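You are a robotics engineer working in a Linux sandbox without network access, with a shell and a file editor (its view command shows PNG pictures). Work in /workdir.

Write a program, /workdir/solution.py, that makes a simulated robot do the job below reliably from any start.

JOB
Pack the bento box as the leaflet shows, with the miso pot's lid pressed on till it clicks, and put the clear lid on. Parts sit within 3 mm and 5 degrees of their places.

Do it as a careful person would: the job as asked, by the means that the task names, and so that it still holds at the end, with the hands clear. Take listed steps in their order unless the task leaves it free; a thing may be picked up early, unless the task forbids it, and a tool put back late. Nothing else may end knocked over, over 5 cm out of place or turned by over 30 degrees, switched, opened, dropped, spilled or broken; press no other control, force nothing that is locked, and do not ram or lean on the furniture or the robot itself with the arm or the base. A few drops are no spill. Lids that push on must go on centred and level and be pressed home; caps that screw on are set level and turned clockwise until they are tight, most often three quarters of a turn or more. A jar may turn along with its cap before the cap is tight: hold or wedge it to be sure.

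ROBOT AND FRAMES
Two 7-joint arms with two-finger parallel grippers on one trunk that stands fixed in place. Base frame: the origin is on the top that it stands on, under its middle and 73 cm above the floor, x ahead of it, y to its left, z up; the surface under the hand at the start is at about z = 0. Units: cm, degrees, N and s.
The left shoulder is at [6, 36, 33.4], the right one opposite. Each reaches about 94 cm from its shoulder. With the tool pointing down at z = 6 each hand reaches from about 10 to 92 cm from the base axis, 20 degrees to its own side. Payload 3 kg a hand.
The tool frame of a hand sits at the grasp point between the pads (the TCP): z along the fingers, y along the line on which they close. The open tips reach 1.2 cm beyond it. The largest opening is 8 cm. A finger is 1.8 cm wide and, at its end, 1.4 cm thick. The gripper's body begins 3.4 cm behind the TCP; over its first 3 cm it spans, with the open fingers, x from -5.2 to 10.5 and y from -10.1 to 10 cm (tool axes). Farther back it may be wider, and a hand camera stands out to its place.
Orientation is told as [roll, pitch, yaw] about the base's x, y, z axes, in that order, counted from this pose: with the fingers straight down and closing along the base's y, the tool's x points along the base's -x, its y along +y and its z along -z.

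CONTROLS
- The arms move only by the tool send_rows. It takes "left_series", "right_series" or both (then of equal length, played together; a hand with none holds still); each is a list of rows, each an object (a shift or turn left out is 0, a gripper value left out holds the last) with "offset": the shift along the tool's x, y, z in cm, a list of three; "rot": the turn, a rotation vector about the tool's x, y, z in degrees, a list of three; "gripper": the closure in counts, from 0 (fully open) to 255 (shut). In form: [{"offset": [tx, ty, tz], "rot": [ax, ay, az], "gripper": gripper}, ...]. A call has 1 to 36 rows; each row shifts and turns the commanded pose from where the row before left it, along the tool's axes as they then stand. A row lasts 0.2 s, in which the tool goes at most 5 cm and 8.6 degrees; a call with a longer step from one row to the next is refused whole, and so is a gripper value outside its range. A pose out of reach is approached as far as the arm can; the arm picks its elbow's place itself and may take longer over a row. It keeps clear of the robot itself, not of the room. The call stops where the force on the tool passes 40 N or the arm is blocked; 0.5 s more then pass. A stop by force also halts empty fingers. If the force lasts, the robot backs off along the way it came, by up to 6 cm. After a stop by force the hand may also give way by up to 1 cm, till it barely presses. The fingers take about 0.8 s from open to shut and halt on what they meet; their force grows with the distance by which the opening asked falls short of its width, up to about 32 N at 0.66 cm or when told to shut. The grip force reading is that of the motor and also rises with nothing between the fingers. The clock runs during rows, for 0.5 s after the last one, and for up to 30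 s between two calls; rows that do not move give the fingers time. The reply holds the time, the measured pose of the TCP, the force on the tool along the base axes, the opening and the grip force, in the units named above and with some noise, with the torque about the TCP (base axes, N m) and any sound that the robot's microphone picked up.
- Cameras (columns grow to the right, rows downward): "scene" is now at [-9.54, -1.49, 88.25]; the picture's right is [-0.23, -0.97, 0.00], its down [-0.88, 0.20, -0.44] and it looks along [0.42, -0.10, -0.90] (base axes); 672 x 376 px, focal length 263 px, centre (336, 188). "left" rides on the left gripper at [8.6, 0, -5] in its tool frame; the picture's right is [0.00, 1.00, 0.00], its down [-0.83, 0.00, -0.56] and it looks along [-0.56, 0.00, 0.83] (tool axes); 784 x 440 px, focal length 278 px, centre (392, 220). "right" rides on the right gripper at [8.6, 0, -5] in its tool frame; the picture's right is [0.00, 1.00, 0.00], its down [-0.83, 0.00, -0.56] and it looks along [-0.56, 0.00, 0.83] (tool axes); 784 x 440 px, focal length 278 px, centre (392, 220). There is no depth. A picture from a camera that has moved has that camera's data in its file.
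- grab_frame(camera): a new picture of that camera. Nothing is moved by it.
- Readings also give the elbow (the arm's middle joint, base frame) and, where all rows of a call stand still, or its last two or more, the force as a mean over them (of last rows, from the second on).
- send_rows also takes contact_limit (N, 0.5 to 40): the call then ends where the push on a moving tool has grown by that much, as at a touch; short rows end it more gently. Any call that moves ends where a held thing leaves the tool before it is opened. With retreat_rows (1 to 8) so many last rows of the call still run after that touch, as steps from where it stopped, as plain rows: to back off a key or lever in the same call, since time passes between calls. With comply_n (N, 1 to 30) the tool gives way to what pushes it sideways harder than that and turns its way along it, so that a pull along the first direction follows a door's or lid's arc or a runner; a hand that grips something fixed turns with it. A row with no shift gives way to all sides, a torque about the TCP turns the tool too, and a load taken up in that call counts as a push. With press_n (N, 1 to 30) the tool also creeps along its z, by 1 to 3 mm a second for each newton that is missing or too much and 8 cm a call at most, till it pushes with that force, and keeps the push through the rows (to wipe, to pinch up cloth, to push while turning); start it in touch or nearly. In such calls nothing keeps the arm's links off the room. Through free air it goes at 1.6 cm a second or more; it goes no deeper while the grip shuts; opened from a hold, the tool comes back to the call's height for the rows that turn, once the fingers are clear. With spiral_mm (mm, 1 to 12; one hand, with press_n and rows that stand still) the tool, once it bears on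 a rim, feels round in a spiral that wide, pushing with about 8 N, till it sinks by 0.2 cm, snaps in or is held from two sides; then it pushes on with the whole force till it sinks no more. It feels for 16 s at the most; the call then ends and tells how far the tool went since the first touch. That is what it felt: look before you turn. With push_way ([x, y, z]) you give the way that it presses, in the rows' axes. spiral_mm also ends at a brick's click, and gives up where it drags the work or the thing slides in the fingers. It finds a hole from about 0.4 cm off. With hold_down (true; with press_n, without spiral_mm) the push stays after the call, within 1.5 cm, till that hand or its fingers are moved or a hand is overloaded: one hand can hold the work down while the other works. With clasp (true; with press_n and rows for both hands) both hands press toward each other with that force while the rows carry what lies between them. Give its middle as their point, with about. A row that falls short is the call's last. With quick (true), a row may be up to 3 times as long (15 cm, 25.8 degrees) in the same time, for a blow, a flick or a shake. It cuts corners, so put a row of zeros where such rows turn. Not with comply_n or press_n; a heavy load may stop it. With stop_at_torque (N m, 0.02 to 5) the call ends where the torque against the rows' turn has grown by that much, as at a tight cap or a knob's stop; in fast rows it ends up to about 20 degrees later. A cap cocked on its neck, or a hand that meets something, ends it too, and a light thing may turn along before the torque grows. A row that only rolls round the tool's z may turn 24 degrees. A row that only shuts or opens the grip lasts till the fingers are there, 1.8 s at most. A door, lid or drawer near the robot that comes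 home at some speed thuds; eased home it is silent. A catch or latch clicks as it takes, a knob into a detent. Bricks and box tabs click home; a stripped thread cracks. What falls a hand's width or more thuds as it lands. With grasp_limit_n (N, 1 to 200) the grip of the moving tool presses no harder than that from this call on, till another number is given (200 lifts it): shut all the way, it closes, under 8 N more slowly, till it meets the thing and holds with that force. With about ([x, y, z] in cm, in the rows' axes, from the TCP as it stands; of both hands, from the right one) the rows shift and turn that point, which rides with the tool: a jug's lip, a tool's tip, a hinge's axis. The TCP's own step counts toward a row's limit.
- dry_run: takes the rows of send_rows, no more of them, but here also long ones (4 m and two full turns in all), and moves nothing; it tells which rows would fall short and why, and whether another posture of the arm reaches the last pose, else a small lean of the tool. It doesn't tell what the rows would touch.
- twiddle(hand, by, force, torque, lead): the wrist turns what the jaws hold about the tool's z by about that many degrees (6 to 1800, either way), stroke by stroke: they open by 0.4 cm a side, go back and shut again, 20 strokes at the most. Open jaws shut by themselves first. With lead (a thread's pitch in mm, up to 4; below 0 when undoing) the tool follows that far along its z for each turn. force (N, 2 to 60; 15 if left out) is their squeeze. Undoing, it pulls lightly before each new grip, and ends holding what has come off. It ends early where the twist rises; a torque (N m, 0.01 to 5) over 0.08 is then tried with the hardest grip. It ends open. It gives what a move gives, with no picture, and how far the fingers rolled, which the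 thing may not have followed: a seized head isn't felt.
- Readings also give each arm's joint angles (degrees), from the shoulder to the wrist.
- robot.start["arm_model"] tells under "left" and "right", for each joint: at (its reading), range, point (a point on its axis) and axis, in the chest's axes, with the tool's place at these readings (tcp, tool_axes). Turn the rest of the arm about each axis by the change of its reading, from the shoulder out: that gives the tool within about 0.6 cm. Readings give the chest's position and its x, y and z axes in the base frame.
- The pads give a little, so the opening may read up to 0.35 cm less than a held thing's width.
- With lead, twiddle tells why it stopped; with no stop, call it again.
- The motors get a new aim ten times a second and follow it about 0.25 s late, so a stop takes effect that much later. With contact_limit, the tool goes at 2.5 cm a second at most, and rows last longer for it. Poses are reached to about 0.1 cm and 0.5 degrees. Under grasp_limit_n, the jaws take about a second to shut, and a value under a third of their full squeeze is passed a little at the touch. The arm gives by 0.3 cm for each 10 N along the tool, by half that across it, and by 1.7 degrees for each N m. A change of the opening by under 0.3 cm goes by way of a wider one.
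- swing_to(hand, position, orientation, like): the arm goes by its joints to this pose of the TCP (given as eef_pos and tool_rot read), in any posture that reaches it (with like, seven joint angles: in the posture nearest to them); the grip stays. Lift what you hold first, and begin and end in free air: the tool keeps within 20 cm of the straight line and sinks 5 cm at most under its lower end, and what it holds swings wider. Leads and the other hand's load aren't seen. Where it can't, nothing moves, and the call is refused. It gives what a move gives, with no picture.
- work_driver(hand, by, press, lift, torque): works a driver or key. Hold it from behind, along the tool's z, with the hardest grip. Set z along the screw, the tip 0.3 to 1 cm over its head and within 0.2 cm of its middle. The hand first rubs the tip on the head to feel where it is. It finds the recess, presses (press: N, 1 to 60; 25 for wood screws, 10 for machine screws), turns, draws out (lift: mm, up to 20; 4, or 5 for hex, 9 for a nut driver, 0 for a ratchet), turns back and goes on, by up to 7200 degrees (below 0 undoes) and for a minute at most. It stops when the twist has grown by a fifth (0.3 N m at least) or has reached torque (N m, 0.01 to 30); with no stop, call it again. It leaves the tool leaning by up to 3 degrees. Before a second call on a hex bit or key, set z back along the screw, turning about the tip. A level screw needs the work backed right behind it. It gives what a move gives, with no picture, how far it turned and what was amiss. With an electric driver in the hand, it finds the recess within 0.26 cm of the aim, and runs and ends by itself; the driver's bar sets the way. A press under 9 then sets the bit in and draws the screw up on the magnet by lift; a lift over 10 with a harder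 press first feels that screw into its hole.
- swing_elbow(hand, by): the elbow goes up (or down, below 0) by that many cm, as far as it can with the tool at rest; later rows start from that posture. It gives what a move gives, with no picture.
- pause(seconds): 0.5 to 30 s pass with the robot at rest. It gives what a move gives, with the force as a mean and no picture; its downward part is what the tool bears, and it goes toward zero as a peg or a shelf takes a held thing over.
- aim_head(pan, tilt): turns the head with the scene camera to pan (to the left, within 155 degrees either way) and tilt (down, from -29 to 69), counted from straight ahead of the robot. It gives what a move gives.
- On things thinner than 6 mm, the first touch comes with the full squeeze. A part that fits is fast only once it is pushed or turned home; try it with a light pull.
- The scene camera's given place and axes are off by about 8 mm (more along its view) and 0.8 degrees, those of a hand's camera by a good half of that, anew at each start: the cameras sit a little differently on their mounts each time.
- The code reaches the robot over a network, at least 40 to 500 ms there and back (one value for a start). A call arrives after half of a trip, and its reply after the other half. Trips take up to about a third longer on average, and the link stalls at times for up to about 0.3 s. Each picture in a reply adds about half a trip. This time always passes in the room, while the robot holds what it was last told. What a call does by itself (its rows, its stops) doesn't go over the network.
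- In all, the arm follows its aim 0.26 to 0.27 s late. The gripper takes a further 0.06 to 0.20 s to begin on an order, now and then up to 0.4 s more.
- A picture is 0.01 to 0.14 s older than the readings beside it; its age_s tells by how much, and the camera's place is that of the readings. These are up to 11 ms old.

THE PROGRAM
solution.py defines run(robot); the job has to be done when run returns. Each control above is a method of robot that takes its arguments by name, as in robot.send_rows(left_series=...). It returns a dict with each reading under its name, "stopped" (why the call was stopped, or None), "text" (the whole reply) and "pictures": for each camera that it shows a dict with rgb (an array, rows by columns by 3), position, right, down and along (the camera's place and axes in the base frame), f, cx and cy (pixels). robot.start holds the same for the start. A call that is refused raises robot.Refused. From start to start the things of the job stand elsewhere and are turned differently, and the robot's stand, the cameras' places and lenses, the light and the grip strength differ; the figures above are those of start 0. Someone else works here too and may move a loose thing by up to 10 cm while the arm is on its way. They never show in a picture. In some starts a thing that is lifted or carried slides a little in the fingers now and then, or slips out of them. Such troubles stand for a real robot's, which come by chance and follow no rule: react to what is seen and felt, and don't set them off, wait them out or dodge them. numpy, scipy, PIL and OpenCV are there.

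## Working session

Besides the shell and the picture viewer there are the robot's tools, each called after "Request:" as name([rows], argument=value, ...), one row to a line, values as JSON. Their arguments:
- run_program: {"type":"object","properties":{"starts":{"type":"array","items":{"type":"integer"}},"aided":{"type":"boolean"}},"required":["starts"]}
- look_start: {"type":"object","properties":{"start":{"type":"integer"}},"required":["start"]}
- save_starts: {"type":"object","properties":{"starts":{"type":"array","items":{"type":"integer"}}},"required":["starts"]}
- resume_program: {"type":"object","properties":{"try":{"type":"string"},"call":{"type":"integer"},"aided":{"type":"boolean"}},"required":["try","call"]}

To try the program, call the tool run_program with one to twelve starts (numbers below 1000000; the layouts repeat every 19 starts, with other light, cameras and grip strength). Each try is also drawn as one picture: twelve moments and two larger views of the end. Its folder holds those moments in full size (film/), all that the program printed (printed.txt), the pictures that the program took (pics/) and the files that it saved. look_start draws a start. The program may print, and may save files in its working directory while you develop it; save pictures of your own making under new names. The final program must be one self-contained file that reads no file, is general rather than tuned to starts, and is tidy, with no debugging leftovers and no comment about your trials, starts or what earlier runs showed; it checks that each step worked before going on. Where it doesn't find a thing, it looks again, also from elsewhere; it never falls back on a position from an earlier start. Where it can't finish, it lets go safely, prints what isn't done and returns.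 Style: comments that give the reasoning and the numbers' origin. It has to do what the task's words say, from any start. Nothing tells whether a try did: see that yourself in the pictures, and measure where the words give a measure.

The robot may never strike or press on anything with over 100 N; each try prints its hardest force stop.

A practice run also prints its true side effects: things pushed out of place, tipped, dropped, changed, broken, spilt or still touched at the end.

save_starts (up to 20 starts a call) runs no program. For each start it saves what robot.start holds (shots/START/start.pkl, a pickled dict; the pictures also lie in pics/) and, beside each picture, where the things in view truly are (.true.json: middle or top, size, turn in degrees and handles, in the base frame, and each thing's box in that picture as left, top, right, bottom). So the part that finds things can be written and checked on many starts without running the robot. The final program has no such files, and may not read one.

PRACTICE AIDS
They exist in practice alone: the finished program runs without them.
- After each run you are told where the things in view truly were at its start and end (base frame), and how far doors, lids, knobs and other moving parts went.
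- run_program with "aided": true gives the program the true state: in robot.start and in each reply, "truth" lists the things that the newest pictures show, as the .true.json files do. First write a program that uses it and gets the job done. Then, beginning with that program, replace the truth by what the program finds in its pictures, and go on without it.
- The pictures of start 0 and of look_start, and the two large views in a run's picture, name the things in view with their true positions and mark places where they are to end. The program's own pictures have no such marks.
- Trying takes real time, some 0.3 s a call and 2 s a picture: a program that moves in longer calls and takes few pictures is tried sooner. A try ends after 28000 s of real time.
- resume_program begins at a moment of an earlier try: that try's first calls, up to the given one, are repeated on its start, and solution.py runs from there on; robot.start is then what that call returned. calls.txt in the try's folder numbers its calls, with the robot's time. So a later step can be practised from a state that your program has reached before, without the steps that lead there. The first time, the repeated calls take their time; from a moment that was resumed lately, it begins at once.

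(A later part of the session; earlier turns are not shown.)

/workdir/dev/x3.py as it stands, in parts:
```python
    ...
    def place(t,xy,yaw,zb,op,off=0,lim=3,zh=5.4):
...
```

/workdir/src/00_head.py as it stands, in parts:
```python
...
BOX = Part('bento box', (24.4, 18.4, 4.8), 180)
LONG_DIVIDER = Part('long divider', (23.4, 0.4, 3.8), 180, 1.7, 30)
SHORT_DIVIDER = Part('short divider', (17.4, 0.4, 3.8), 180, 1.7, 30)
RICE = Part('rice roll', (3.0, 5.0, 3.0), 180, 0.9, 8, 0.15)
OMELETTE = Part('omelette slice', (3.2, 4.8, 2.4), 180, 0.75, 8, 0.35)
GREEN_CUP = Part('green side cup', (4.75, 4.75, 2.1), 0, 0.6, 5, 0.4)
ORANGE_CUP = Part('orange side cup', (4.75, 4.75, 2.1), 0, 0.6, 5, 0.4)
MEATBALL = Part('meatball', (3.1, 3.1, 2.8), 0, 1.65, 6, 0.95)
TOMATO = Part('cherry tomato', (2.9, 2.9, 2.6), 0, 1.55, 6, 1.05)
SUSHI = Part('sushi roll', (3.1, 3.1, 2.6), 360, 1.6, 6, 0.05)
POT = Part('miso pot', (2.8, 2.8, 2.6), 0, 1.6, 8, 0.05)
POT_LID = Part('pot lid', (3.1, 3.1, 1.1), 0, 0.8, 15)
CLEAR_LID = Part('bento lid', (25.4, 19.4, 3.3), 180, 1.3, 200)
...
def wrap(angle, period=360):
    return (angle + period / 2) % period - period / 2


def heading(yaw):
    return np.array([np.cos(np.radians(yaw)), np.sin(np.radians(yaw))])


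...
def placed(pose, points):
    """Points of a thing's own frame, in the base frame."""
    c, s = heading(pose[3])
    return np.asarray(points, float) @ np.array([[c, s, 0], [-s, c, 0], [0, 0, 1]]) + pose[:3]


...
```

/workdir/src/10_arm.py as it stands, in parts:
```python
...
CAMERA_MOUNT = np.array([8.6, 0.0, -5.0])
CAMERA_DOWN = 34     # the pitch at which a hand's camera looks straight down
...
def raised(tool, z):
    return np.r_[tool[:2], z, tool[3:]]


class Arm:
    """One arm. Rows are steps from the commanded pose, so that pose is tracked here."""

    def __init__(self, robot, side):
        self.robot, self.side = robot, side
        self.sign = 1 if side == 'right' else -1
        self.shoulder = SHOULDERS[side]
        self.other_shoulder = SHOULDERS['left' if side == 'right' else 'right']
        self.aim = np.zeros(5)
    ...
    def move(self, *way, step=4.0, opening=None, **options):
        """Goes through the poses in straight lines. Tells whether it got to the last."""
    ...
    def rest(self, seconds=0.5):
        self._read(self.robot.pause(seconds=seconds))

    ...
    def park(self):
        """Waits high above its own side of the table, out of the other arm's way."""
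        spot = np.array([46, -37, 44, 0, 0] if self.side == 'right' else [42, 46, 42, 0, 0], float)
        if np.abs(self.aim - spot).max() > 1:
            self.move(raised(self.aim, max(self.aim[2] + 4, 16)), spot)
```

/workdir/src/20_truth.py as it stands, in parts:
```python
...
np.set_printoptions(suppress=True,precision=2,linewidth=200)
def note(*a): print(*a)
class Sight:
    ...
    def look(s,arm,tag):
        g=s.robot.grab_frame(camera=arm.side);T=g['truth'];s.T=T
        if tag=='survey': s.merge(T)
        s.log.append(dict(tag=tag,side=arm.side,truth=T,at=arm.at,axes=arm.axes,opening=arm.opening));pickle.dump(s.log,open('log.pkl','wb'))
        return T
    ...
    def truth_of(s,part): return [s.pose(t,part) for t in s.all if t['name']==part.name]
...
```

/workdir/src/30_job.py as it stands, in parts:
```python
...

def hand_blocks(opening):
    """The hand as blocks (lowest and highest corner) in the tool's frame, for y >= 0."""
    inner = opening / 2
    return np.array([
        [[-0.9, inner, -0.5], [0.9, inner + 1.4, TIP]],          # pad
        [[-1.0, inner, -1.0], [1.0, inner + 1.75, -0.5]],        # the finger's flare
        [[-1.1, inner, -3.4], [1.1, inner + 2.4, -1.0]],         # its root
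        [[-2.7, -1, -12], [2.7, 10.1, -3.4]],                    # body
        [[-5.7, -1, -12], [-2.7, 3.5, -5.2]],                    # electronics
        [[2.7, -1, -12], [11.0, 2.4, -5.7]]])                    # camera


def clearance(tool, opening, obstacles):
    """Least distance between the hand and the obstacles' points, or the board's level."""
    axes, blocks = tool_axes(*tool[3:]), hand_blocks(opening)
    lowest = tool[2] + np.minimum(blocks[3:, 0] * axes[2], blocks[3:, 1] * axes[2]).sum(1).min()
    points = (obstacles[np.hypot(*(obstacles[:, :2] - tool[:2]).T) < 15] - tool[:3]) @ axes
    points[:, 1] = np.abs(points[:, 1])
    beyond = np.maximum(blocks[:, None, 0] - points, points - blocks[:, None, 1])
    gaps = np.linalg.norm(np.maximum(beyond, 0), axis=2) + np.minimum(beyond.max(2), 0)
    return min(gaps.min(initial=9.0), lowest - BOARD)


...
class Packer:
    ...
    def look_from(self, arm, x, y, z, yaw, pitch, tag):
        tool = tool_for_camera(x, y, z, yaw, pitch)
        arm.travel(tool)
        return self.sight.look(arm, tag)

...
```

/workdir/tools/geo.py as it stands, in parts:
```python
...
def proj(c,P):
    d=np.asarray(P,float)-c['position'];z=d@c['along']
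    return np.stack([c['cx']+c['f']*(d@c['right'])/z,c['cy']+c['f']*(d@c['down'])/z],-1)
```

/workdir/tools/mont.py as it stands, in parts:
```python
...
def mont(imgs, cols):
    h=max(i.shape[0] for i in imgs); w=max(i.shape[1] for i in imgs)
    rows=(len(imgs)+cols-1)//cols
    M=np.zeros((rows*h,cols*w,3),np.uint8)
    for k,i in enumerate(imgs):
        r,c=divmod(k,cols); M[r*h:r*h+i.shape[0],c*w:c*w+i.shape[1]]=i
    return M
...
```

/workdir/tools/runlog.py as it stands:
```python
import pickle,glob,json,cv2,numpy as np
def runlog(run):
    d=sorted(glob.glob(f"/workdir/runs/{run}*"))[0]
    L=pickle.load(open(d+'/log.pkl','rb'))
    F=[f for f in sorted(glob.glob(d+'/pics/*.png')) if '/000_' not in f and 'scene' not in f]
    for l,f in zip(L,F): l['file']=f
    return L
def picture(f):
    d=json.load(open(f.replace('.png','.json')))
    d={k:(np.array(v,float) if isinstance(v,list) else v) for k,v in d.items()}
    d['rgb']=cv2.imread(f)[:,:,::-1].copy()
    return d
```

View /workdir/view/a.png

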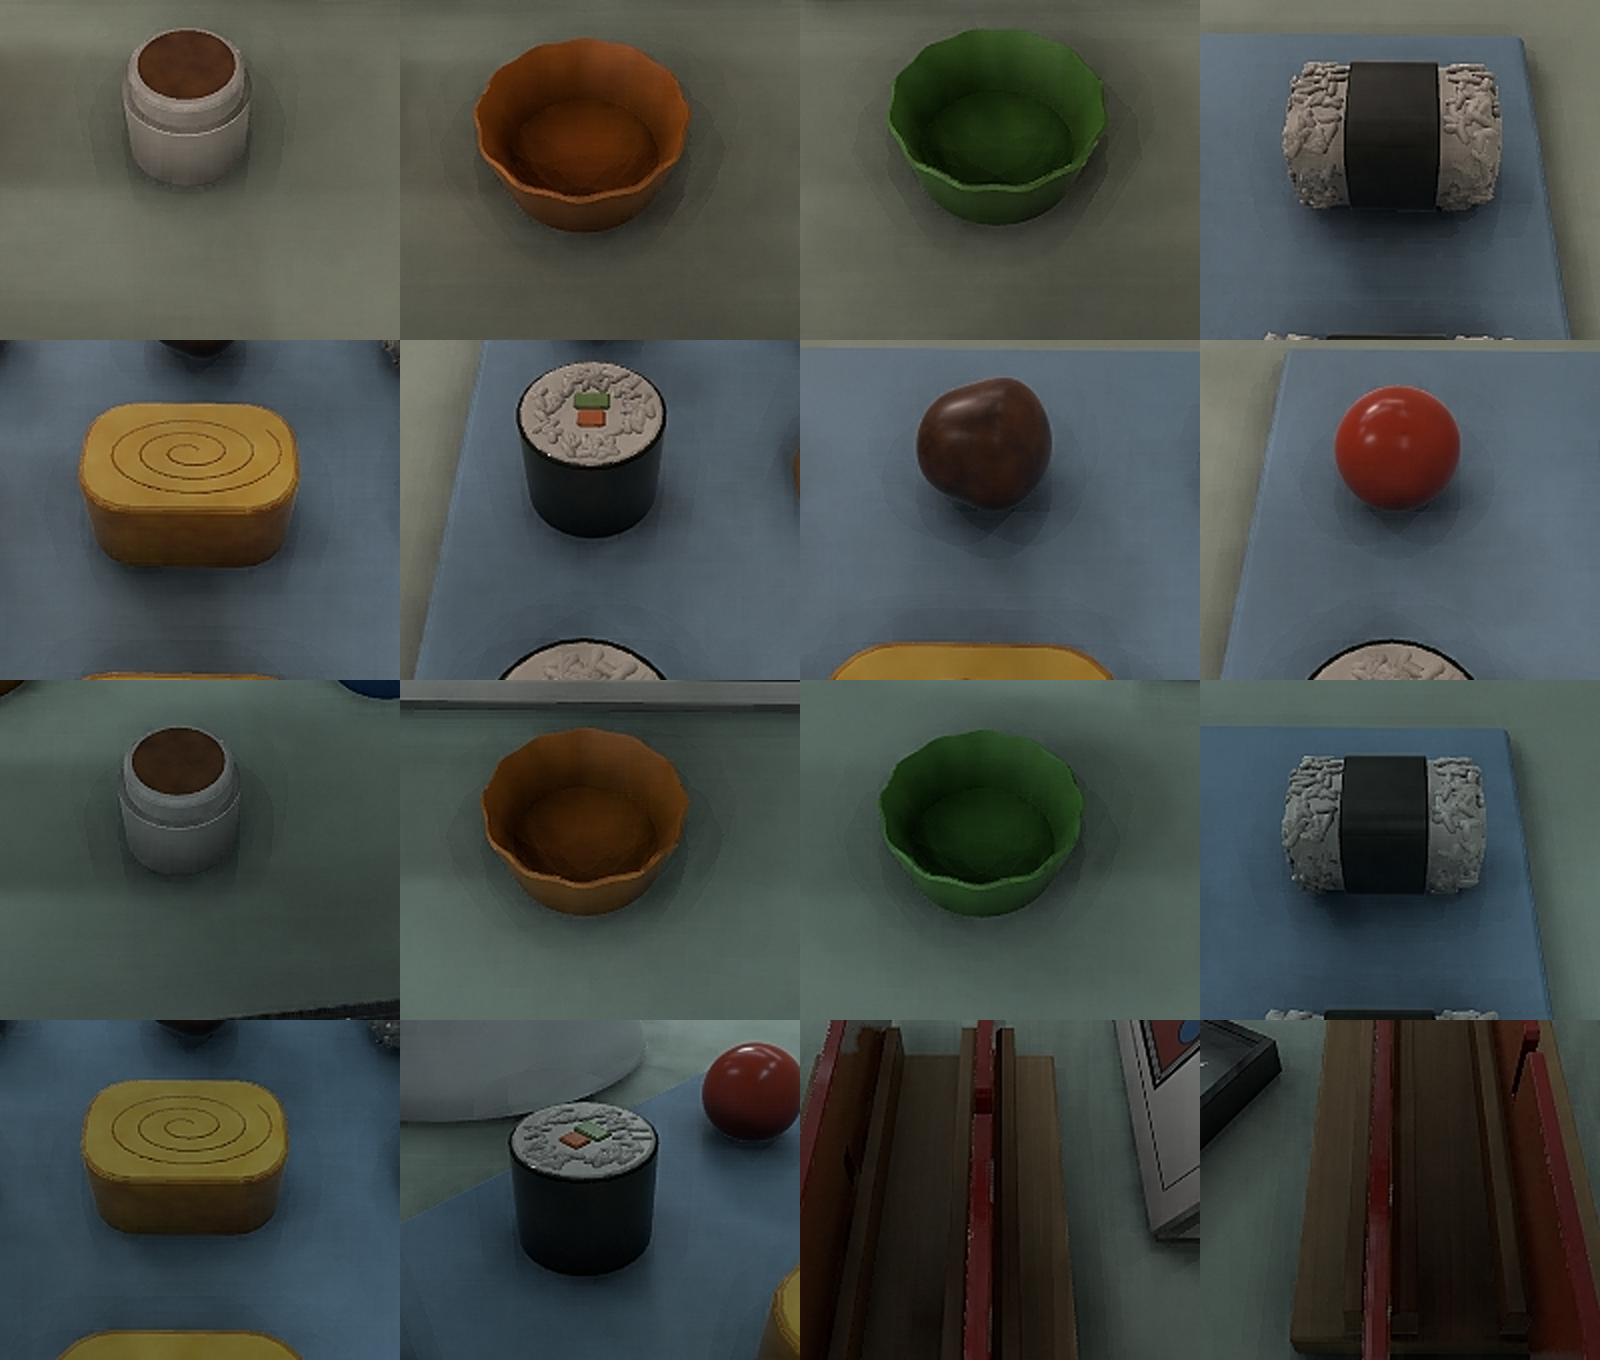

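```bash
cd /workdir && python3 - <<'E'
import sys;sys.path.insert(0,'tools')
from runlog import *;from geo import proj
np.set_printoptions(suppress=True,precision=2,linewidth=200)
def at(c,P,r=1):
    u,v=np.round(proj(c,P)).astype(int)
    if r<u<c['rgb'].shape[1]-r-1 and r<v<c['rgb'].shape[0]-r-1: return c['rgb'][v-r:v+r+1,u-r:u+r+1].reshape(-1,3).mean(0)
def table(rgb):
    x=cv2.blur(rgb,(5,5))[::4,::4].reshape(-1,3).astype(float)+1
    ge=np.log(x[:,1])-np.log(x[:,[0,2]]).mean(1);bl=np.log(x[:,2]/x[:,0])
    m=(ge>0.05)&(ge<0.25)&(abs(bl)<0.3)&(x[:,1]>40)
    y=x[m];y=y[y[:,1]>np.percentile(y[:,1],40)]
    return np.median(y,0),m.mean()
for r in ('012','013_start15','013_start13','013_start17','013_start10'):
    L=runlog(r);print(r,' '.join('%s%d,%d,%d'%(l['side'][0],*table(picture(l['file'])['rgb'])[0]) for l in (L[:8:2]+L[9:18:3]+L[-3:-1])))
S={}
def add(n,c,P,T,r=1):
    x=at(c,P,r)
    if x is None: return
    x=x/T*np.array([.9,1,.86]);h=cv2.cvtColor(x[None,None].astype(np.float32),cv2.COLOR_RGB2HSV)[0,0];h[0]=(h[0]+60)%360-60
    S.setdefault(n,[]).append(h)
for r in ('012','013_start15','013_start13','013_start17','013_start10'):
  for l in runlog(r):
    if l['tag'] not in('survey','calib','check'): continue
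    c=picture(l['file']);T=table(c['rgb'])[0]
    for t in l['truth']:
        p=np.array([*t['centre'][:2],t['foot_top_z'][1]]);a=np.radians(t['yaw']);ex=np.array([np.cos(a),np.sin(a),0]);ey=np.array([-ex[1],ex[0],0]);n=t['name']
        if np.hypot(*(p-c['position'])[:2])>0.7*c['position'][2] or proj(c,p)[1]>300: continue
        if n=='rice roll': add('nori',c,p,T);add('rice',c,p+1.7*ey,T);add('board',c,p*[1,1,0]+[0,0,.8]+2.9*ey*0+3.2*ex,T) if p[2]>3.7 else 0
        elif n=='sushi roll': add(n,c,p+0.9*ey,T)
        elif n=='bento box': add('floor',c,p*[1,1,0]+[0,0,.5]+3*ex+1.2*ey,T)
        elif 'divider' in n: add('divider',c,p+6*ex-[0,0,.2],T,0)
        elif 'cup' in n: add(n,c,p+1.9*ey-[0,0,.4],T,0)
        elif n in('cherry tomato','meatball'): add(n,c,p-[0,0,1.3]+0.5*ex,T)
        else: add(n,c,p,T)
for n,v in S.items():
    v=np.percentile(v,[8,50,92],axis=0);print('%-16s'%n,len(S[n]),'H',v[:,0].round(),'S',v[:,1],'V',v[:,2])
E
```

```text
012 r169,178,158 r158,168,146 r161,172,154 r176,187,162 r138,145,125 r137,146,126 r177,188,167 r151,161,140 r173,183,160
013_start15 r123,125,109 r128,130,114 r125,127,111 r120,122,107 r119,120,105 r132,134,117 r133,134,118 l127,138,123 l129,140,124
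013_start13 r91,108,101 r90,107,100 r104,122,115 r101,119,113 r90,107,100 r98,117,109 l114,124,111 l135,148,132 l113,124,111
013_start17 r126,140,130 r134,149,138 r135,148,139 r127,141,131 r119,132,122 r137,151,141 r129,143,133 l128,147,137 l122,140,131
013_start10 r122,133,124 r124,136,126 r119,129,121 r131,143,132 r107,117,108 r132,144,134 l147,159,146 l165,178,164 l152,164,152
divider          33 H [ 5.  6. 30.] S [0.27 0.58 0.7 ] V [0.57 0.78 0.98]
bento lid        6 H [ 35.  75. 104.] S [0.04 0.07 0.09] V [0.19 0.24 0.28]
floor            60 H [ 4.  5. 16.] S [0.23 0.56 0.71] V [0.67 0.84 1.09]
nori             39 H [ 61.  71. 103.] S [0.09 0.13 0.2 ] V [0.27 0.35 0.71]
rice             39 H [57. 66. 80.] S [0.1  0.15 0.22] V [0.24 0.44 1.01]
board            17 H [194. 196. 197.] S [0.27 0.29 0.3 ] V [0.53 0.68 0.84]
omelette slice   27 H [44. 46. 47.] S [0.58 0.66 0.69] V [0.79 1.05 1.2 ]
sushi roll       16 H [41. 57. 70.] S [0.09 0.11 0.42] V [0.7  0.94 1.2 ]
cherry tomato    9 H [ 8. 10. 17.] S [0.71 0.78 0.93] V [0.55 0.64 0.95]
meatball         10 H [21. 24. 25.] S [0.36 0.66 0.79] V [0.27 0.37 0.51]
orange side cup  25 H [28. 29. 30.] S [0.7  0.86 0.92] V [0.57 0.72 0.92]
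miso pot         21 H [26. 27. 34.] S [0.27 0.51 0.61] V [0.64 0.7  0.9 ]
green side cup   17 H [ 87. 100. 102.] S [0.6  0.66 0.7 ] V [0.34 0.44 0.66]
pot lid          1 H [213. 213. 213.] S [0.67 0.67 0.67] V [0.93 0.93 0.93]
```

```bash
cd /workdir/src && cat > 20_vision.py <<'E'
# ------------------------------------------------------------------ seeing

# Pictures are balanced so that the lit table has this colour, which makes rice white.
TABLE_COLOUR = np.array([0.89, 1.0, 0.95], np.float32)

# Colours as soft ranges (from none, to full, to full, to none) of hue, saturation, value.
ANY = (-999, -998, 998, 999)
PAINTS = {
    'dark': (ANY, ANY, (-2, -1, 0.30, 0.50)),
    'black': (ANY, (-2, -1, 0.30, 0.50), (-2, -1, 0.40, 0.62)),
    'white': (ANY, (-2, -1, 0.10, 0.18), (0.38, 0.58, 9, 10)),
    'red': ((-28, -16, 9, 16), (0.28, 0.45, 2, 3), (0.06, 0.14, 9, 10)),
    'brown': ((3, 10, 28, 36), (0.20, 0.34, 0.70, 0.84), (0.04, 0.10, 0.85, 1.1)),
    'orange': ((14, 20, 33, 38), (0.55, 0.70, 2, 3), (0.10, 0.22, 9, 10)),
    'yellow': ((32, 37, 52, 62), (0.30, 0.45, 2, 3), (0.15, 0.30, 9, 10)),
    'green': ((70, 85, 135, 150), (0.26, 0.42, 2, 3), (0.05, 0.12, 9, 10)),
    'blue': ((200, 208, 232, 245), (0.52, 0.64, 2, 3), (0.10, 0.20, 9, 10)),
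    'board': ((185, 195, 218, 228), (0.16, 0.26, 0.50, 0.62), (0.15, 0.30, 9, 10)),
    'table': ((85, 110, 175, 192), (0.04, 0.08, 0.20, 0.30), (0.25, 0.42, 9, 10)),
}
MIXTURES = {'rice': ('white', 'black')}


class View:
    """A hand camera's picture with its place in the room."""

    def __init__(self, picture, mount, opening):
        self.raw = cv2.GaussianBlur(picture['rgb'].astype(np.float32), (0, 0), 0.7) + 1
        self.focal = picture['f']
        self.middle = np.array([picture['cx'], picture['cy']]) - 0.5   # as pixel indices
        self.given = (np.array(picture['position'], float),
                      np.array([picture[k] for k in ('right', 'down', 'along')], float))
        self.remount(mount)
        self.rgb, self.hsv, self.paints = None, None, {}
        self.clear = self._past_the_fingers(opening)

    def remount(self, mount):
        """`mount`: the camera's shift and turn from where it is said to be, in its own axes."""
        position, axes = self.given
        self.position = position + mount[:3] @ axes
        self.axes = Rotation.from_rotvec(mount[3:], degrees=True).as_matrix().T @ axes

    def balance(self, table):
        self.rgb = self.raw * (TABLE_COLOUR / np.float32(table))
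        self.hsv = cv2.cvtColor(self.rgb, cv2.COLOR_RGB2HSV)
        self.hsv[..., 0] = (self.hsv[..., 0] + 60) % 360 - 60

    def project(self, points):
        seen = (points - self.position) @ self.axes.T
        pixels = self.middle + self.focal * seen[..., :2] / np.maximum(seen[..., 2:], 0.5)
        return np.clip(pixels, -9000, 9000)

    def _past_the_fingers(self, opening):
        lean = np.radians(CAMERA_DOWN)
        in_tool = np.array([[0, 1, 0], [-np.cos(lean), 0, -np.sin(lean)],
                            [-np.sin(lean), 0, np.cos(lean)]])
        tool = self.given[1].T @ in_tool
        tcp = self.given[0] - tool @ CAMERA_MOUNT
        clear = np.ones(self.raw.shape[:2], np.float32)
        for low, high in hand_blocks(opening)[:3]:
            for side in (-1, 1):
                corners = np.array([[x, side * y, z] for x in (low[0], high[0])
                                    for y in (low[1], high[1]) for z in (low[2], high[2])])
                hull = cv2.convexHull(self.project(corners @ tool.T + tcp).astype(np.int32))
                cv2.fillConvexPoly(clear, hull, 0)
        return cv2.erode(clear, np.ones((7, 7)), borderValue=0)

    def paint(self, name):
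        """How much each pixel is of this colour, from 0 to 1."""
        if name not in self.paints:
            if name in MIXTURES:
                share = np.minimum(sum(self.paint(part) for part in MIXTURES[name]), 1)
            else:
                share = 1
                for k, (a, b, c, d) in enumerate(PAINTS[name]):
                    value = self.hsv[..., k]
                    share = share * np.clip(np.minimum((value - a) / (b - a), (d - value) / (d - c)), 0, 1)
            self.paints[name] = share
        return self.paints[name]

    @staticmethod
    def sample(image, pixels):
        pixels = pixels.astype(np.float32)
        return cv2.remap(image, pixels[..., 0], pixels[..., 1], cv2.INTER_LINEAR)

    def from_above(self, image, xs, ys, z):
        """The picture as a map of the level z; rows follow x and columns y."""
        grid = np.stack(np.meshgrid(xs, ys, [z], indexing='ij'), -1)[:, :, 0]
        return self.sample(image, self.project(grid))


def ring(a, b, z, corner=None):
    """Points round a rectangle with rounded corners (a circle if none is given), at height z."""
    corner = a / 2 if corner is None else corner
    directions = heading(np.arange(3.75, 360, 7.5)).T
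    points = np.sign(directions) * [a / 2 - corner, b / 2 - corner] + corner * directions
    return np.c_[points, np.full(len(points), z)]


def turned(*profile):
    """Points on a round body, from (diameter, height) pairs."""
    return np.vstack([ring(width, width, z) for width, z in profile])


def ball(width, height):
    angles = np.radians(np.arange(-84, 90, 12))
    return turned(*zip(width * np.cos(angles), height / 2 * (1 + np.sin(angles))))


def slab(a, b, corner, low, high):
    return np.vstack([ring(a, b, low, corner), ring(a, b, high, corner)])


def lying(points, radius):
    """An upright round body laid along y, its axis `radius` above the foot."""
    return points[:, [0, 2, 1]] + [0, 0, radius]


def rounded(a, b, corner, low, high):
    """The band from `low` to `high` outside (below 0: inside) a rounded rectangle's edge."""
    def inside(x, y):
        dx, dy = np.abs(x) - a / 2 + corner, np.abs(y) - b / 2 + corner
        beyond = np.hypot(np.maximum(dx, 0), np.maximum(dy, 0)) + np.minimum(np.maximum(dx, dy), 0) - corner
        return (beyond >= low) & (beyond <= high)
    return inside


def disc(low, high):
    return rounded(0, 0, 0, low, high)


def blob(paint, z, a, b=None, corner=None):
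    """The patches of a thing of one colour that stands free."""
    shape = (a, b or a, corner or a / 2)
    return [(paint, 1, z, rounded(*shape, -9, -0.15)), (paint, -0.8, z, rounded(*shape, 0.5, 1.1))]


def divider_look(length):
    return Look([('red', 1, 3.4, rounded(length, 0.5, 0, -9, 0)),
                 ('red', -0.5, 3.4, lambda x, y: (abs(abs(x) - length / 2 - 1.5) < 1) & (abs(y) < 0.4)),
                 ('red', -0.5, 3.4, lambda x, y: (abs(x) < length / 2) & (abs(abs(y) - 1.8) < 0.3))],
                [('red', slab(length, 0.4, 0.01, 0, 3.8))])


# How each thing looks, as measured in close pictures. `patches` (colour, weight, height,
# region seen from above) find it roughly; `bodies` (colour, points of a convex body)
# give the outlines that are then fitted to the picture's edges.
Look = namedtuple('Look', 'patches bodies')
LOOKS = {
    BOX: Look([('dark', 0.8, 4.8, rounded(24.4, 18.4, 0.8, -0.7, -0.1)),
               ('dark', -0.7, 4.0, rounded(24.4, 18.4, 0.8, 0.8, 1.6)),
               ('red', 0.4, 0.5, rounded(24.4, 18.4, 0.8, -9, -2))],
              [('dark', slab(24.4, 18.4, 0.8, 0.1, 4.8))]),
    CLEAR_LID: Look([('dark', 0.7, 1.0, rounded(25.4, 19.4, 0, -0.45, 0)),
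                     ('dark', 0.4, 3.0, rounded(6, 1.2, 0, -9, -0.1)),
                     ('dark', -0.7, 1.0, rounded(25.4, 19.4, 0, -2.4, -1.4)),
                     ('dark', -0.4, 1.0, rounded(25.4, 19.4, 0, 0.8, 1.4))],
                    [('dark', slab(25.4, 19.4, 0.01, 0, 1.4))]),
    LONG_DIVIDER: divider_look(23.4),
    SHORT_DIVIDER: divider_look(17.4),
    RICE: Look([('black', 0.5, 2.4, rounded(2.4, 1.7, 0, -9, 0)),
                ('white', 0.5, 2.4, lambda x, y: (abs(x) < 1.1) & (abs(y - 1.7) < 0.5)),
                ('white', 0.5, 2.4, lambda x, y: (abs(x) < 1.1) & (abs(y + 1.7) < 0.5)),
                ('white', -0.5, 2.4, rounded(2.4, 1.7, 0, -9, 0)),
                ('rice', -0.4, 1.8, lambda x, y: (abs(x) < 1.5) & (abs(abs(y) - 3.3) < 0.4))],
               [('rice', lying(turned((2.4, -2.5), (3.0, -2.1), (3.0, 2.1), (2.4, 2.5)), 1.5))]),
    OMELETTE: Look(blob('yellow', 1.5, 3.2, 4.8, 1.2), [('yellow', slab(3.2, 4.8, 1.2, 0.05, 2.35))]),
    SUSHI: Look([('white', 1.1, 2.6, disc(0.7, 1.3)), ('white', -0.9, 2.6, disc(1.7, 2.1)),
                 ('white', -0.2, 2.6, disc(0, 0.4)), ('brown', -0.6, 2.6, disc(0.6, 1.0))],
                [('white', turned((2.95, 2.6))), ('rice', turned((3.1, 0), (3.1, 2.6)))]),
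    POT: Look([('brown', 0.6, 2.6, disc(0, 0.9)), ('white', 0.5, 2.6, disc(1.1, 1.4)),
               ('brown', -0.8, 2.6, disc(1.3, 1.8))],
              [('brown', turned((2.1, 2.6)))]),
    POT_LID: Look(blob('blue', 0.7, 3.1), [('blue', turned((3.1, 0), (3.1, 1.1)))]),
    GREEN_CUP: Look(blob('green', 1.5, 4.5), [('green', turned((3.7, 0), (4.75, 2.1)))]),
    ORANGE_CUP: Look(blob('orange', 1.5, 4.5), [('orange', turned((3.7, 0), (4.75, 2.1)))]),
    TOMATO: Look(blob('red', 1.3, 2.9), [('red', ball(2.9, 2.6))]),
    MEATBALL: Look(blob('brown', 1.4, 2.9), [('brown', ball(3.0, 2.8))]),
}
CELL = 0.2   # of the maps in which things are searched for


def matches(view, part, region, foot):
    """Rough poses of `part` in a region (x from, x to, y from, y to), the likeliest first."""
    reach = max(part.size[:2]) * 0.65 + 2.5
    half = int(reach / CELL)
    xs = np.arange(region[0] - reach, region[1] + reach, CELL)
    ys = np.arange(region[2] - reach, region[3] + reach, CELL)
    dx, dy = np.mgrid[-half:half + 1, -half:half + 1] * CELL
    patches = LOOKS[part].patches
    maps = [view.from_above(view.paint(paint) * view.clear, xs, ys, foot + z) for paint, _, z, _ in patches]
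    best = np.full((len(xs), len(ys)), -9.0, np.float32)
    best_yaw = np.zeros_like(best)
    for yaw in np.arange(-180, 0, 2 if reach > 9 else 10) if part.period == 180 else [-90]:
        c, s = heading(yaw)
        score = 0
        for image, (_, weight, _, inside) in zip(maps, patches):
            kernel = inside(c * dx + s * dy, c * dy - s * dx).astype(np.float32)
            score = score + cv2.filter2D(image, -1, kernel * (weight / max(kernel.sum(), 1)))
        best_yaw[score > best] = yaw
        best = np.maximum(best, score)
    best = best[half:-half, half:-half]
    found = []
    for _ in range(6):
        i, j = np.unravel_index(best.argmax(), best.shape)
        if best[i, j] < 0.3:
            break
        pose = np.array([xs[i + half], ys[j + half], foot, best_yaw[i + half, j + half]])
        found.append((float(best[i, j]), pose))
        cv2.circle(best, (int(j), int(i)), int(2.2 / CELL), -9, -1)
    return found


def posed(pose, points):
    """Like `placed`; a fifth number in the pose is a tilt about the thing's own y axis."""
    if len(pose) > 4:
        points = Rotation.from_euler('y', pose[4], degrees=True).apply(points)
    return placed(pose, points)


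def outline(view, pose, body):
    """Points of a convex body along its outline, 3 pixels apart, with outward normals."""
    pixels = view.project(posed(pose, body))
    order = cv2.convexHull(pixels.astype(np.float32), returnPoints=False)[:, 0]
    order = np.append(order, order[0])
    sides = np.diff(pixels[order], axis=0)
    lengths = np.hypot(*sides.T) + 1e-9
    run = np.append(0, np.cumsum(lengths))
    stops = np.linspace(0, run[-1], int(np.clip(run[-1] / 3, 24, 500)), endpoint=False)
    k = np.searchsorted(run, stops, side='right') - 1
    share = ((stops - run[k]) / lengths[k])[:, None]
    points = body[order[k]] * (1 - share) + body[order[k + 1]] * share
    return points, (sides[k] / lengths[k, None])[:, ::-1] * [1, -1]


# For each visible point of an outline: the point, the outline's normal and the picture's
# edge that was found along it. `count` includes the visible points that found none.
Edges = namedtuple('Edges', 'view points normals pixels count')


def find_edges(view, pose, bodies, reach):
    """Looks up to `reach` cm to both sides of the outlines for where their colour ends."""
    parts, count = [], 0
    for paint, body in bodies:
        points, normals = outline(view, pose, body)
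        pixels = view.project(posed(pose, points))
        span = np.clip(reach * view.focal / np.linalg.norm(view.position - pose[:3]), 2.5, 30)
        offsets = np.arange(-np.ceil(span) - 2.5, np.ceil(span) + 2.6, 0.5)
        lines = pixels[:, None] + normals[:, None] * offsets[:, None]
        colours, share = view.sample(view.rgb, lines), view.sample(view.paint(paint), lines)
        step = np.linalg.norm(colours[:, 2:] - colours[:, :-2], axis=2)[:, 3:-3]
        strength = step * np.clip(share[:, :-8] - share[:, 8:], 0, 1)
        offsets = offsets[4:-4]
        k = (strength * np.exp(-0.5 * (offsets / span) ** 2))[:, 1:-1].argmax(1) + 1
        rows = np.arange(len(k))
        good = (strength[rows, k] > 0.012) & (share[rows, k] - share[rows, k + 8] > 0.3)
        # The edge is the middle of the steepest stretch next to that place.
        near = np.abs(np.arange(len(offsets)) - k[:, None]) <= 3
        weights = np.maximum(step * near - 0.6 * (step * near).max(1, keepdims=True), 0) + 1e-12
        shift = weights @ offsets / weights.sum(1)
        visible = view.sample(view.clear, lines[:, len(offsets) // 2:][:, :9]).min(1) > 0.5
        keep = good & visible
        parts.append((points[keep], normals[keep], (pixels + normals * shift[:, None])[keep]))
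        count += visible.sum()
    return Edges(view, *map(np.vstack, zip(*parts)), count)


def misfit(edges, pose):
    """Pixels by which the outline at this pose misses each edge."""
    return ((edges.view.project(posed(pose, edges.points)) - edges.pixels) * edges.normals).sum(1)


def fit(views, bodies, pose, free=(0, 1, 3), reach=0.6):
    """Moves the `free` numbers of a pose till the outlines lie on the pictures' edges.

    Gives the pose and the share of the visible outline that an edge then supports.
    """
    pose, free = np.array(pose, float), list(free)
    for reach in (reach, reach * 0.6, min(reach * 0.35, 0.2), 0.15):
        found = [find_edges(view, pose, bodies, reach) for view in views]
        if sum(len(edges.points) for edges in found) < 10:
            return pose, 0.0

        def residuals(change):
            moved = pose.copy()
            moved[free] += change
            # The small pull keeps in place what the visible edges leave open.
            return np.concatenate([misfit(edges, moved) for edges in found] + [0.2 * change])
        pose[free] += least_squares(residuals, np.zeros(len(free)), loss='cauchy',
                                    f_scale=0.5 + 3 * (reach - 0.15), max_nfev=12).x
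    close = sum((np.abs(misfit(edges, pose)) < 1.5).sum() for edges in found)
    return pose, close / max(sum(edges.count for edges in found), 1)


def table_colour(view, known=None):
    """The lit table's colour in this picture: the commonest tint on the work area.

    Once a camera's tint is known, only the brightness is measured again.
    """
    colours = view.from_above(view.raw * view.clear[..., None],
                              np.arange(8, 56, 0.5), np.arange(-48, 48, 0.5), 0).reshape(-1, 3)
    colours = colours[colours.min(1) > 25]
    tints = np.log(colours[:, [0, 2]] / colours[:, [1]])
    if known is None:
        counts, reds, blues = np.histogram2d(*tints.T, bins=60, range=[[-0.6, 0.6]] * 2)
        i, j = np.unravel_index(cv2.GaussianBlur(counts, (0, 0), 1).argmax(), counts.shape)
        tint = np.array([reds[i], blues[j]]) + 0.01
    else:
        tint = np.log(known[[0, 2]] / known[1])
    table = colours[np.hypot(*(tints - tint).T) < 0.04]
    if len(table) < 100:
        return known
    lit = np.median(table[table[:, 1] >= np.median(table[:, 1])], axis=0)
    return lit if known is None else known * lit[1] / known[1]


def calibrate(views, box):
    """The camera's true mount, from pictures of the box taken with the hand turned.

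    Gives the mount, the box's pose and how well the worst picture agrees with both.
    """
    bodies, mount = LOOKS[BOX].bodies, np.zeros(6)
    poses = [fit([view], bodies, box, free=(0, 1, 2, 3), reach=1.5)[0] for view in views]
    for reach in (0.2, 0.2, 0.15):
        found = [find_edges(view, pose, bodies, reach) for view, pose in zip(views, poses)]

        def residuals(x):
            for view in views:
                view.remount(x[:6])
            return np.concatenate([misfit(edges, np.array([x[6], x[7], 0, x[8]])) for edges in found]
                                  + [0.5 * x[:6]])
        x = np.r_[mount, box[[0, 1, 3]]]
        for scale in (4, 0.5):
            x = least_squares(residuals, x, loss='cauchy', f_scale=scale, max_nfev=25).x
        residuals(x)
        mount, box = x[:6], np.array([x[6], x[7], 0, x[8]])
        poses = [box] * len(views)
    return mount, box, min((np.abs(misfit(e, box)) < 1.5).sum() / max(e.count, 1) for e in found)


E
cd .. && python3 - <<'E'
s=open('src/30_job.py').read()
a=s.index('def hand_blocks');b=s.index('def clearance')
blk=s[a:b];open('src/30_job.py','w').write(s[:a]+s[b:])
t=open('src/10_arm.py').read();t=t.replace('class Arm:',blk+'class Arm:');open('src/10_arm.py','w').write(t)
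E
cat > tools/vis.py <<'E'
import sys,time;sys.path.insert(0,'/workdir/tools')
for f in ('00_head','10_arm','20_vision'): exec(open(f'/workdir/src/{f}.py').read())
from runlog import *;from mont import mont
np.set_printoptions(suppress=True,precision=2,linewidth=200)
PARTS={p.name:p for p in LOOKS}
def tpose(t):
    p=PARTS[t['name']];y=t['yaw']
    if p.period==180: y=-90+wrap(y+90,180)
    return np.array([*t['centre'][:2],t['foot_top_z'][0],y],float)
def load(run,verbose=False):
    L=runlog(run);tab={};M={}
    for l in L:
        v=View(picture(l['file']),np.zeros(6),l['opening']);tab[l['side']]=table_colour(v,tab.get(l['side']));v.balance(tab[l['side']]);l['view']=v
    for side in tab:
        C=[l for l in L if l['side']==side and l['tag']=='calib'][:5]
        box=[tpose(t) for t in C[0]['truth'] if t['name']=='bento box'][0]
        t0=time.time();m,b,q=calibrate([l['view'] for l in C],box)
        if verbose: print(run,side,'mount',m,'box err',b-box,'q %.2f'%q,'t %.1f'%(time.time()-t0),tab[side])
        for l in L:
            if l['side']==side: l['view'].remount(m);l['box']=b
    return L
def show(v,items,crop=None,scale=1):
    im=np.clip(v.rgb*200*(0.6+0.4*v.clear[...,None]),0,255).astype(np.uint8)[:,:,::-1]
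    im=cv2.resize(im,None,fx=scale,fy=scale,interpolation=cv2.INTER_CUBIC)
    for part,pose in items:
        for paint,body in LOOKS[part].bodies:
            P,_=outline(v,pose,body)
            for u in (v.project(posed(pose,P))+.5)*scale-.5: cv2.circle(im,tuple(np.round(u).astype(int)),0,(0,255,255),-1)
        e=find_edges(v,pose,LOOKS[part].bodies,0.15)
        for u in (e.pixels+.5)*scale-.5: cv2.circle(im,tuple(np.round(u).astype(int)),0,(255,0,255),-1)
    if crop is not None:
        u=((v.project(crop[0][:3]+[0,0,1.3])+.5)*scale).astype(int);h=crop[1]
        im=cv2.copyMakeBorder(im,h,h,h,h,0)[u[1]:u[1]+2*h,u[0]:u[0]+2*h]
    return im[::-1,::-1].copy()
RUNS=('012','013_start15','013_start13','013_start17','013_start10')
E
cat > /tmp/t.py <<'E'
exec(open('/workdir/tools/vis.py').read())
for r in RUNS:
    L=load(r,True)
    for l in L:
        if l['tag']=='calib' and r in RUNS[:3]:
            p,q=fit([l['view']],LOOKS[BOX].bodies,l['box'],free=(0,1,2,3),reach=.3);print('   ',p-l['box'],'%.2f'%q)
E
python3 /tmp/t.py
```

```text
012 right mount [ 0.75  0.13 -0.39  0.27  0.5   0.02] box err [-0.07 -0.13  0.   -0.12] q 0.53 t 0.4 [192.54 204.55 177.59]
    [-0.05  0.1  -0.15  0.35] 0.56
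    [-0.11  0.01  0.02 -0.18] 0.76
    [ 0.04 -0.13  0.01 -0.28] 0.85
    [-0.02 -0.   -0.05  0.25] 0.68
    [ 0.01  0.    0.03 -0.07] 0.76
013_start15 right mount [-0.3  -0.36  0.83 -0.19  0.13 -0.18] box err [-0.02  0.06  0.   -0.49] q 0.80 t 0.2 [133.14 135.32 118.48]
013_start15 left mount [-0.87  0.07 -0.9   0.4   0.74 -1.71] box err [-0.1   0.04  0.    1.43] q 0.71 t 0.2 [ 98.94 107.59  95.8 ]
    [-0.01 -0.04 -0.04 -0.02] 0.80
    [-0.   -0.04  0.01 -0.  ] 0.87
    [-0.02  0.01 -0.06 -0.01] 0.82
    [ 0.    0.01  0.02 -0.  ] 0.97
    [ 0.01 -0.08 -0.04  0.15] 0.75
    [-0.02  0.01 -0.01 -0.04] 0.85
    [ 0.02 -0.03 -0.1   0.13] 0.74
    [-0.01 -0.03 -0.01 -0.03] 0.90
013_start13 right mount [-0.34 -0.14  0.18 -0.13 -0.18 -0.01] box err [ 0.12  0.08  0.   -0.54] q 0.88 t 0.2 [104.76 124.57 116.27]
013_start13 left mount [-0.06 -0.43 -1.16 -0.    0.22 -0.97] box err [0.02 0.17 0.   0.48] q 0.64 t 0.2 [128.7  140.68 125.14]
    [-0.    0.01 -0.01 -0.  ] 0.89
    [-0.01 -0.01  0.02  0.04] 0.87
    [ 0.01  0.02 -0.01  0.02] 0.91
    [-0.    0.   -0.01  0.03] 0.97
    [ 0.01 -0.01 -0.01  0.03] 0.86
    [-0.01  0.01  0.01 -0.02] 0.92
    [ 0.02 -0.02 -0.03  0.05] 0.84
    [-0.15 -0.05 -0.04 -0.11] 0.84
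013_start17 right mount [ 0.27  0.08 -0.24  0.51 -0.11 -0.21] box err [0.06 0.03 0.   0.01] q 0.75 t 0.2 [131.66 145.58 135.72]
013_start17 left mount [-0.16  0.18 -0.83  0.8  -0.12 -1.31] box err [-0.05  0.04  0.    1.45] q 0.72 t 0.2 [122.81 141.55 131.94]
013_start10 right mount [-0.04 -0.17  0.32  0.33  0.14  0.34] box err [-0.09 -0.04  0.   -0.42] q 0.84 t 0.2 [130.99 142.63 132.76]
013_start10 left mount [ 0.61  0.    0.31 -0.02 -0.01  0.12] box err [-0.01 -0.15  0.   -0.25] q 0.75 t 0.2 [147.18 159.17 146.3 ]
```

```bash
cd /workdir && cat > /tmp/t.py <<'E'
exec(open('/workdir/tools/vis.py').read())
L=load('013_start15');ims=[show(l['view'],[(BOX,l['box'])]) for l in L if l['tag']=='calib' and l['side']=='left']
L=load('012');ims+=[show(l['view'],[(BOX,l['box'])]) for l in L if l['tag']=='calib'][:2]
cv2.imwrite('view/a.png',mont(ims,2))
E
python3 /tmp/t.py
```

```text
(no output)
```

View /workdir/view/a.png

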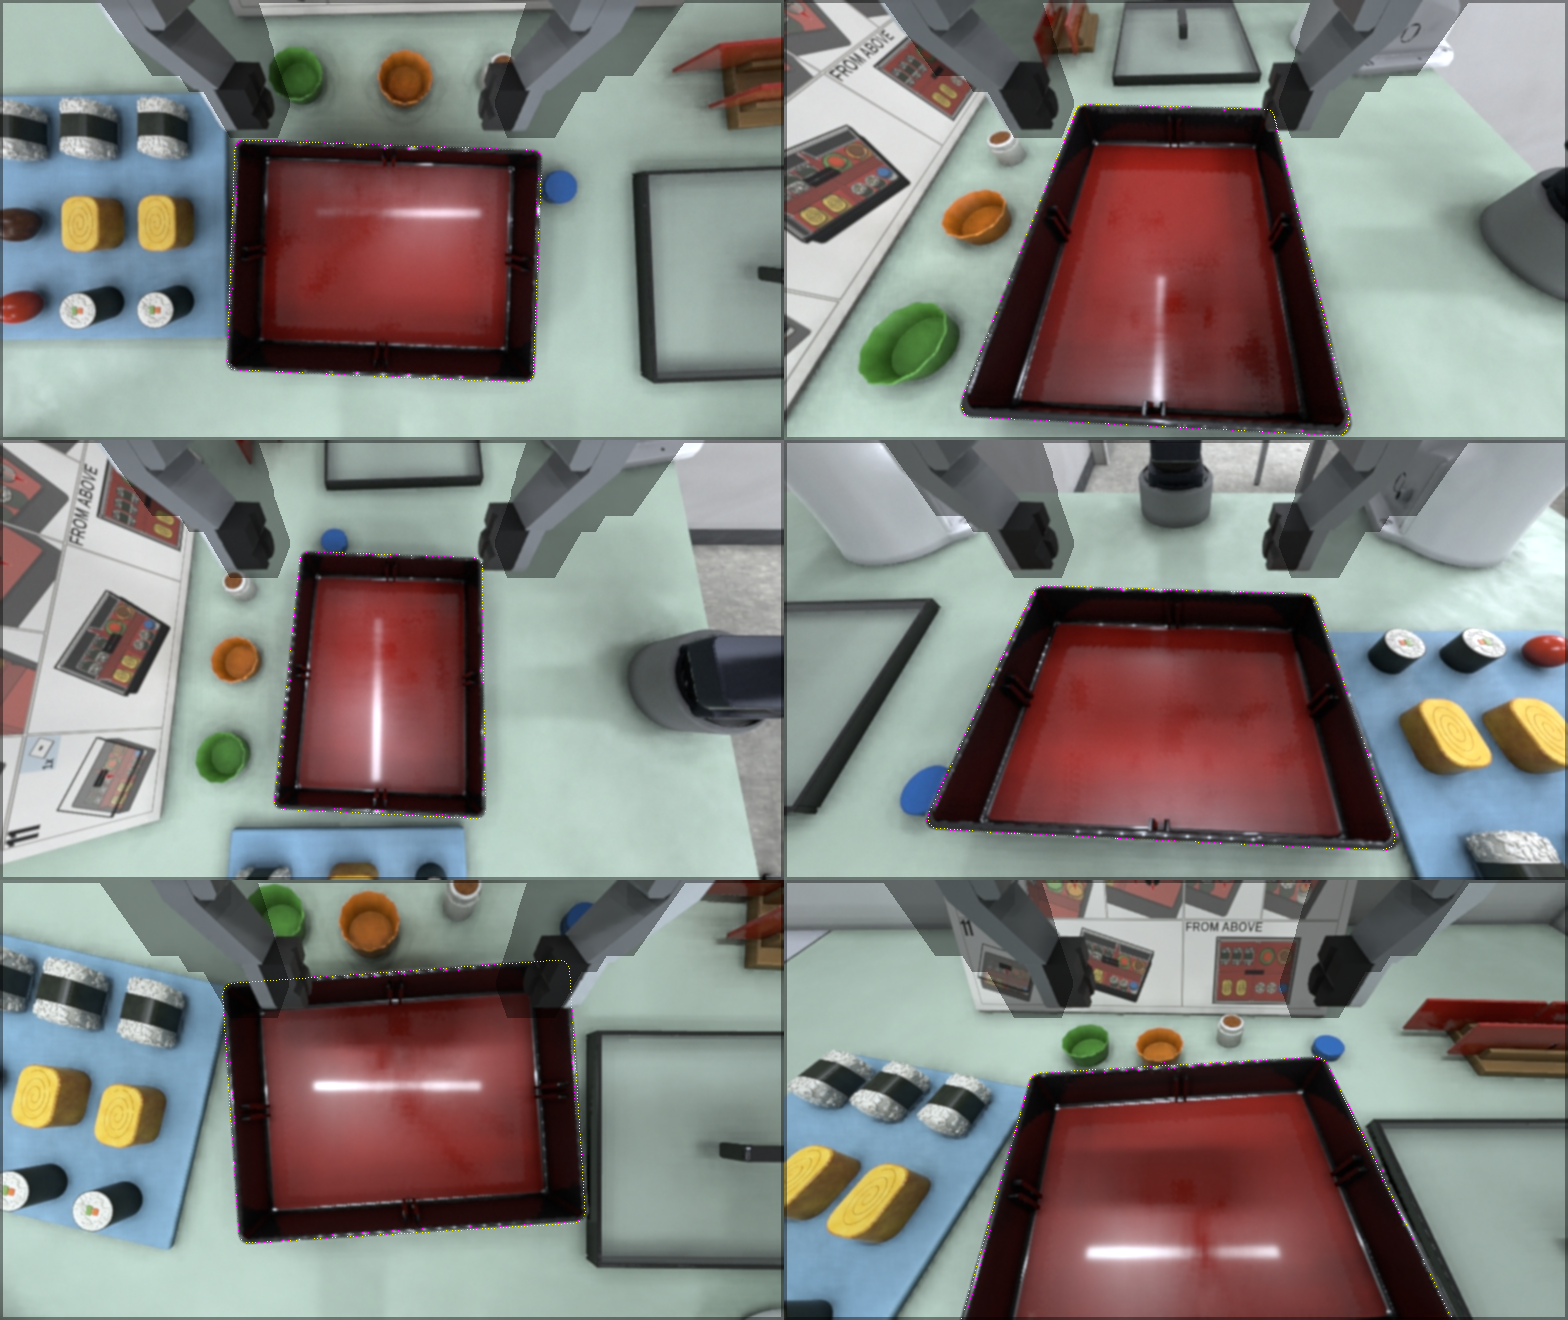

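```bash
cd /workdir && sed -i 's/^def note(\*a): print(\*a)/NOTES=open("notes.txt","w",buffering=1)\ndef note(*a): print(*a,file=NOTES)/' src/20_truth.py && cat > dev/collect.py <<'E'
def run(robot):
    P=Packer(robot);S=P.sight;R=P.arms['right'];L=P.arms['left']
    L.park();R.move(raised(R.aim,36))
    def two(arm,tag,*a):
        c=arm.text;P.look_from(arm,*a,'early');a0=arm.at.copy();arm.rest(0.5);S.look(arm,tag);note(arm.at-a0,arm.at-arm.aim)
    for x,y,z in ((38,-5,40),(40,-33,34),(31,20,34)): two(R,'survey',x,y,z,0,34)
    P.box=S.truth_of(BOX)[0]
    def calib(arm):
        s=arm.sign
        for dx,dy,z,yaw,pitch in ((3,15*s,27,0,34),(3,0,25,0,34),(3,-15*s,27,0,34),(-6,0,20,0,0),(0,-11*s,19,90*s,0),(9,-5*s,24,90*s,10),(9,0,20,180*s,0)):
            two(arm,'calib',P.box[0]+dx,P.box[1]+dy,z,yaw,pitch)
    calib(R)
    R.park()
    calib(L)
E
cat src/00_head.py src/10_arm.py src/20_truth.py src/30_job.py dev/collect.py > solution.py
```

```text
(no output)
```

Request:
run_program(starts=[3,15], aided=true)

```text
start 3: the program ran to its end; ended at 82 s after 71 calls; force stops 0; side effects: none; picture: runs/014_start3/film.png
truly, at the start (base frame, cm): bento box middle [30.7, -3.3, 2.4], turned -86.0 degrees; long divider middle [47.6, -39.0, 2.9], turned -93.0 degrees; short divider middle [44.0, -38.9, 2.9], turned -93.0 degrees; rice roll middle [40.5, 29.1, 2.3], turned -103.0 degrees; rice roll middle [39.0, 22.7, 2.3], turned -103.0 degrees; rice roll middle [37.6, 16.4, 2.3], turned -103.0 degrees; omelette slice middle [31.0, 24.6, 2.0], turned -103.0 degrees; omelette slice middle [29.6, 18.3, 2.0], turned -103.0 degrees; sushi roll middle [23.9, 26.2, 2.1], turned -103.0 degrees; sushi roll middle [22.5, 19.9, 2.1],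 turned -103.0 degrees; cherry tomato middle [25.5, 32.8, 2.1], turned -103.0 degrees; meatball middle [32.6, 31.1, 2.2], turned -103.0 degrees; green side cup middle [45.7, 7.0, 1.0], turned -93.0 degrees; orange side cup middle [45.1, -0.6, 1.0], turned -87.0 degrees; miso pot middle [47.7, -8.2, 1.3], turned -91.0 degrees; bento lid middle [26.8, -31.9, 1.7], turned -90.0 degrees
truly, at the end (base frame, cm): bento box middle [30.7, -3.3, 2.4], turned -86.0 degrees; long divider middle [47.6, -39.0, 2.9], turned -93.0 degrees; short divider middle [44.0, -38.9, 2.9], turned -93.0 degrees; rice roll middle [40.5, 29.1, 2.3], turned -103.0 degrees; rice roll middle [39.0, 22.7, 2.3], turned -103.0 degrees; rice roll middle [37.6, 16.4, 2.3], turned -103.0 degrees; omelette slice middle [31.0, 24.6, 2.0], turned -103.0 degrees; omelette slice middle [29.6, 18.3, 2.0], turned -103.0 degrees; sushi roll middle [23.9, 26.2, 2.1], turned -103.0 degrees; sushi roll middle [22.5, 19.9, 2.1], turned -103.0 degrees; cherry tomato middle [25.5, 32.8, 2.1], turned -103.0 degrees; meatball middle [32.6, 31.1, 2.2], turned -103.0 degrees; green side cup middle [45.7, 7.0, 1.0], turned -93.0 degrees; orange side cup middle [45.1, -0.6, 1.0], turned -87.0 degrees; miso pot middle [47.7, -8.2, 1.3], turned -91.0 degrees; bento lid middle [26.8, -31.9, 1.7], turned -90.0 degrees

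start 15: the program ran to its end; ended at 93 s after 71 calls; force stops 0; side effects: none; picture: runs/014_start15/film.png
truly, at the start (base frame, cm): bento box middle [31.4, -0.4, 2.4], turned -92.0 degrees; long divider middle [49.6, -38.5, 2.9], turned -84.0 degrees; short divider middle [46.0, -38.8, 2.9], turned -84.0 degrees; rice roll middle [42.3, 32.0, 2.3], turned -89.0 degrees; rice roll middle [42.4, 25.5, 2.3], turned -89.0 degrees; rice roll middle [42.5, 19.0, 2.3], turned -89.0 degrees; omelette slice middle [34.2, 25.4, 2.0], turned -89.0 degrees; omelette slice middle [34.3, 18.9, 2.0], turned -89.0 degrees; sushi roll middle [26.9, 25.3, 2.1], turned -89.0 degrees; sushi roll middle [27.0, 18.8, 2.1], turned -89.0 degrees; cherry tomato middle [26.8, 32.0, 2.1], turned -89.0 degrees; meatball middle [34.1, 32.1, 2.2], turned -89.0 degrees; green side cup middle [47.6, 7.7, 1.0], turned -76.0 degrees; orange side cup middle [47.3, -2.2, 1.0], turned -61.0 degrees; miso pot middle [48.0, -10.7, 1.3], turned -86.0 degrees; bento lid middle [30.0, -37.1, 1.7], turned -88.0 degrees
truly, at the end (base frame, cm): bento box middle [31.4, -0.4, 2.4], turned -92.0 degrees; long divider middle [49.6, -38.5, 2.9], turned -84.0 degrees; short divider middle [46.0, -38.8, 2.9], turned -84.0 degrees; rice roll middle [42.3, 32.0, 2.3], turned -89.0 degrees; rice roll middle [42.5, 19.0, 2.3], turned -89.0 degrees; omelette slice middle [34.2, 25.4, 2.0], turned -89.0 degrees; omelette slice middle [34.3, 18.9, 2.0], turned -89.0 degrees; sushi roll middle [26.9, 25.3, 2.1], turned -89.0 degrees; sushi roll middle [27.0, 18.8, 2.1], turned -89.0 degrees; cherry tomato middle [26.8, 32.0, 2.1], turned -89.0 degrees; meatball middle [34.1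, 32.1, 2.2], turned -89.0 degrees; green side cup middle [47.6, 7.7, 1.0], turned -76.0 degrees; orange side cup middle [47.3, -2.2, 1.0], turned -61.0 degrees; miso pot middle [48.0, -10.7, 1.3], turned -86.0 degrees; bento lid middle [30.0, -37.1, 1.7], turned -88.0 degrees; pot lid middle [37.7, -16.6, 0.6], turned 105.0 degrees
```

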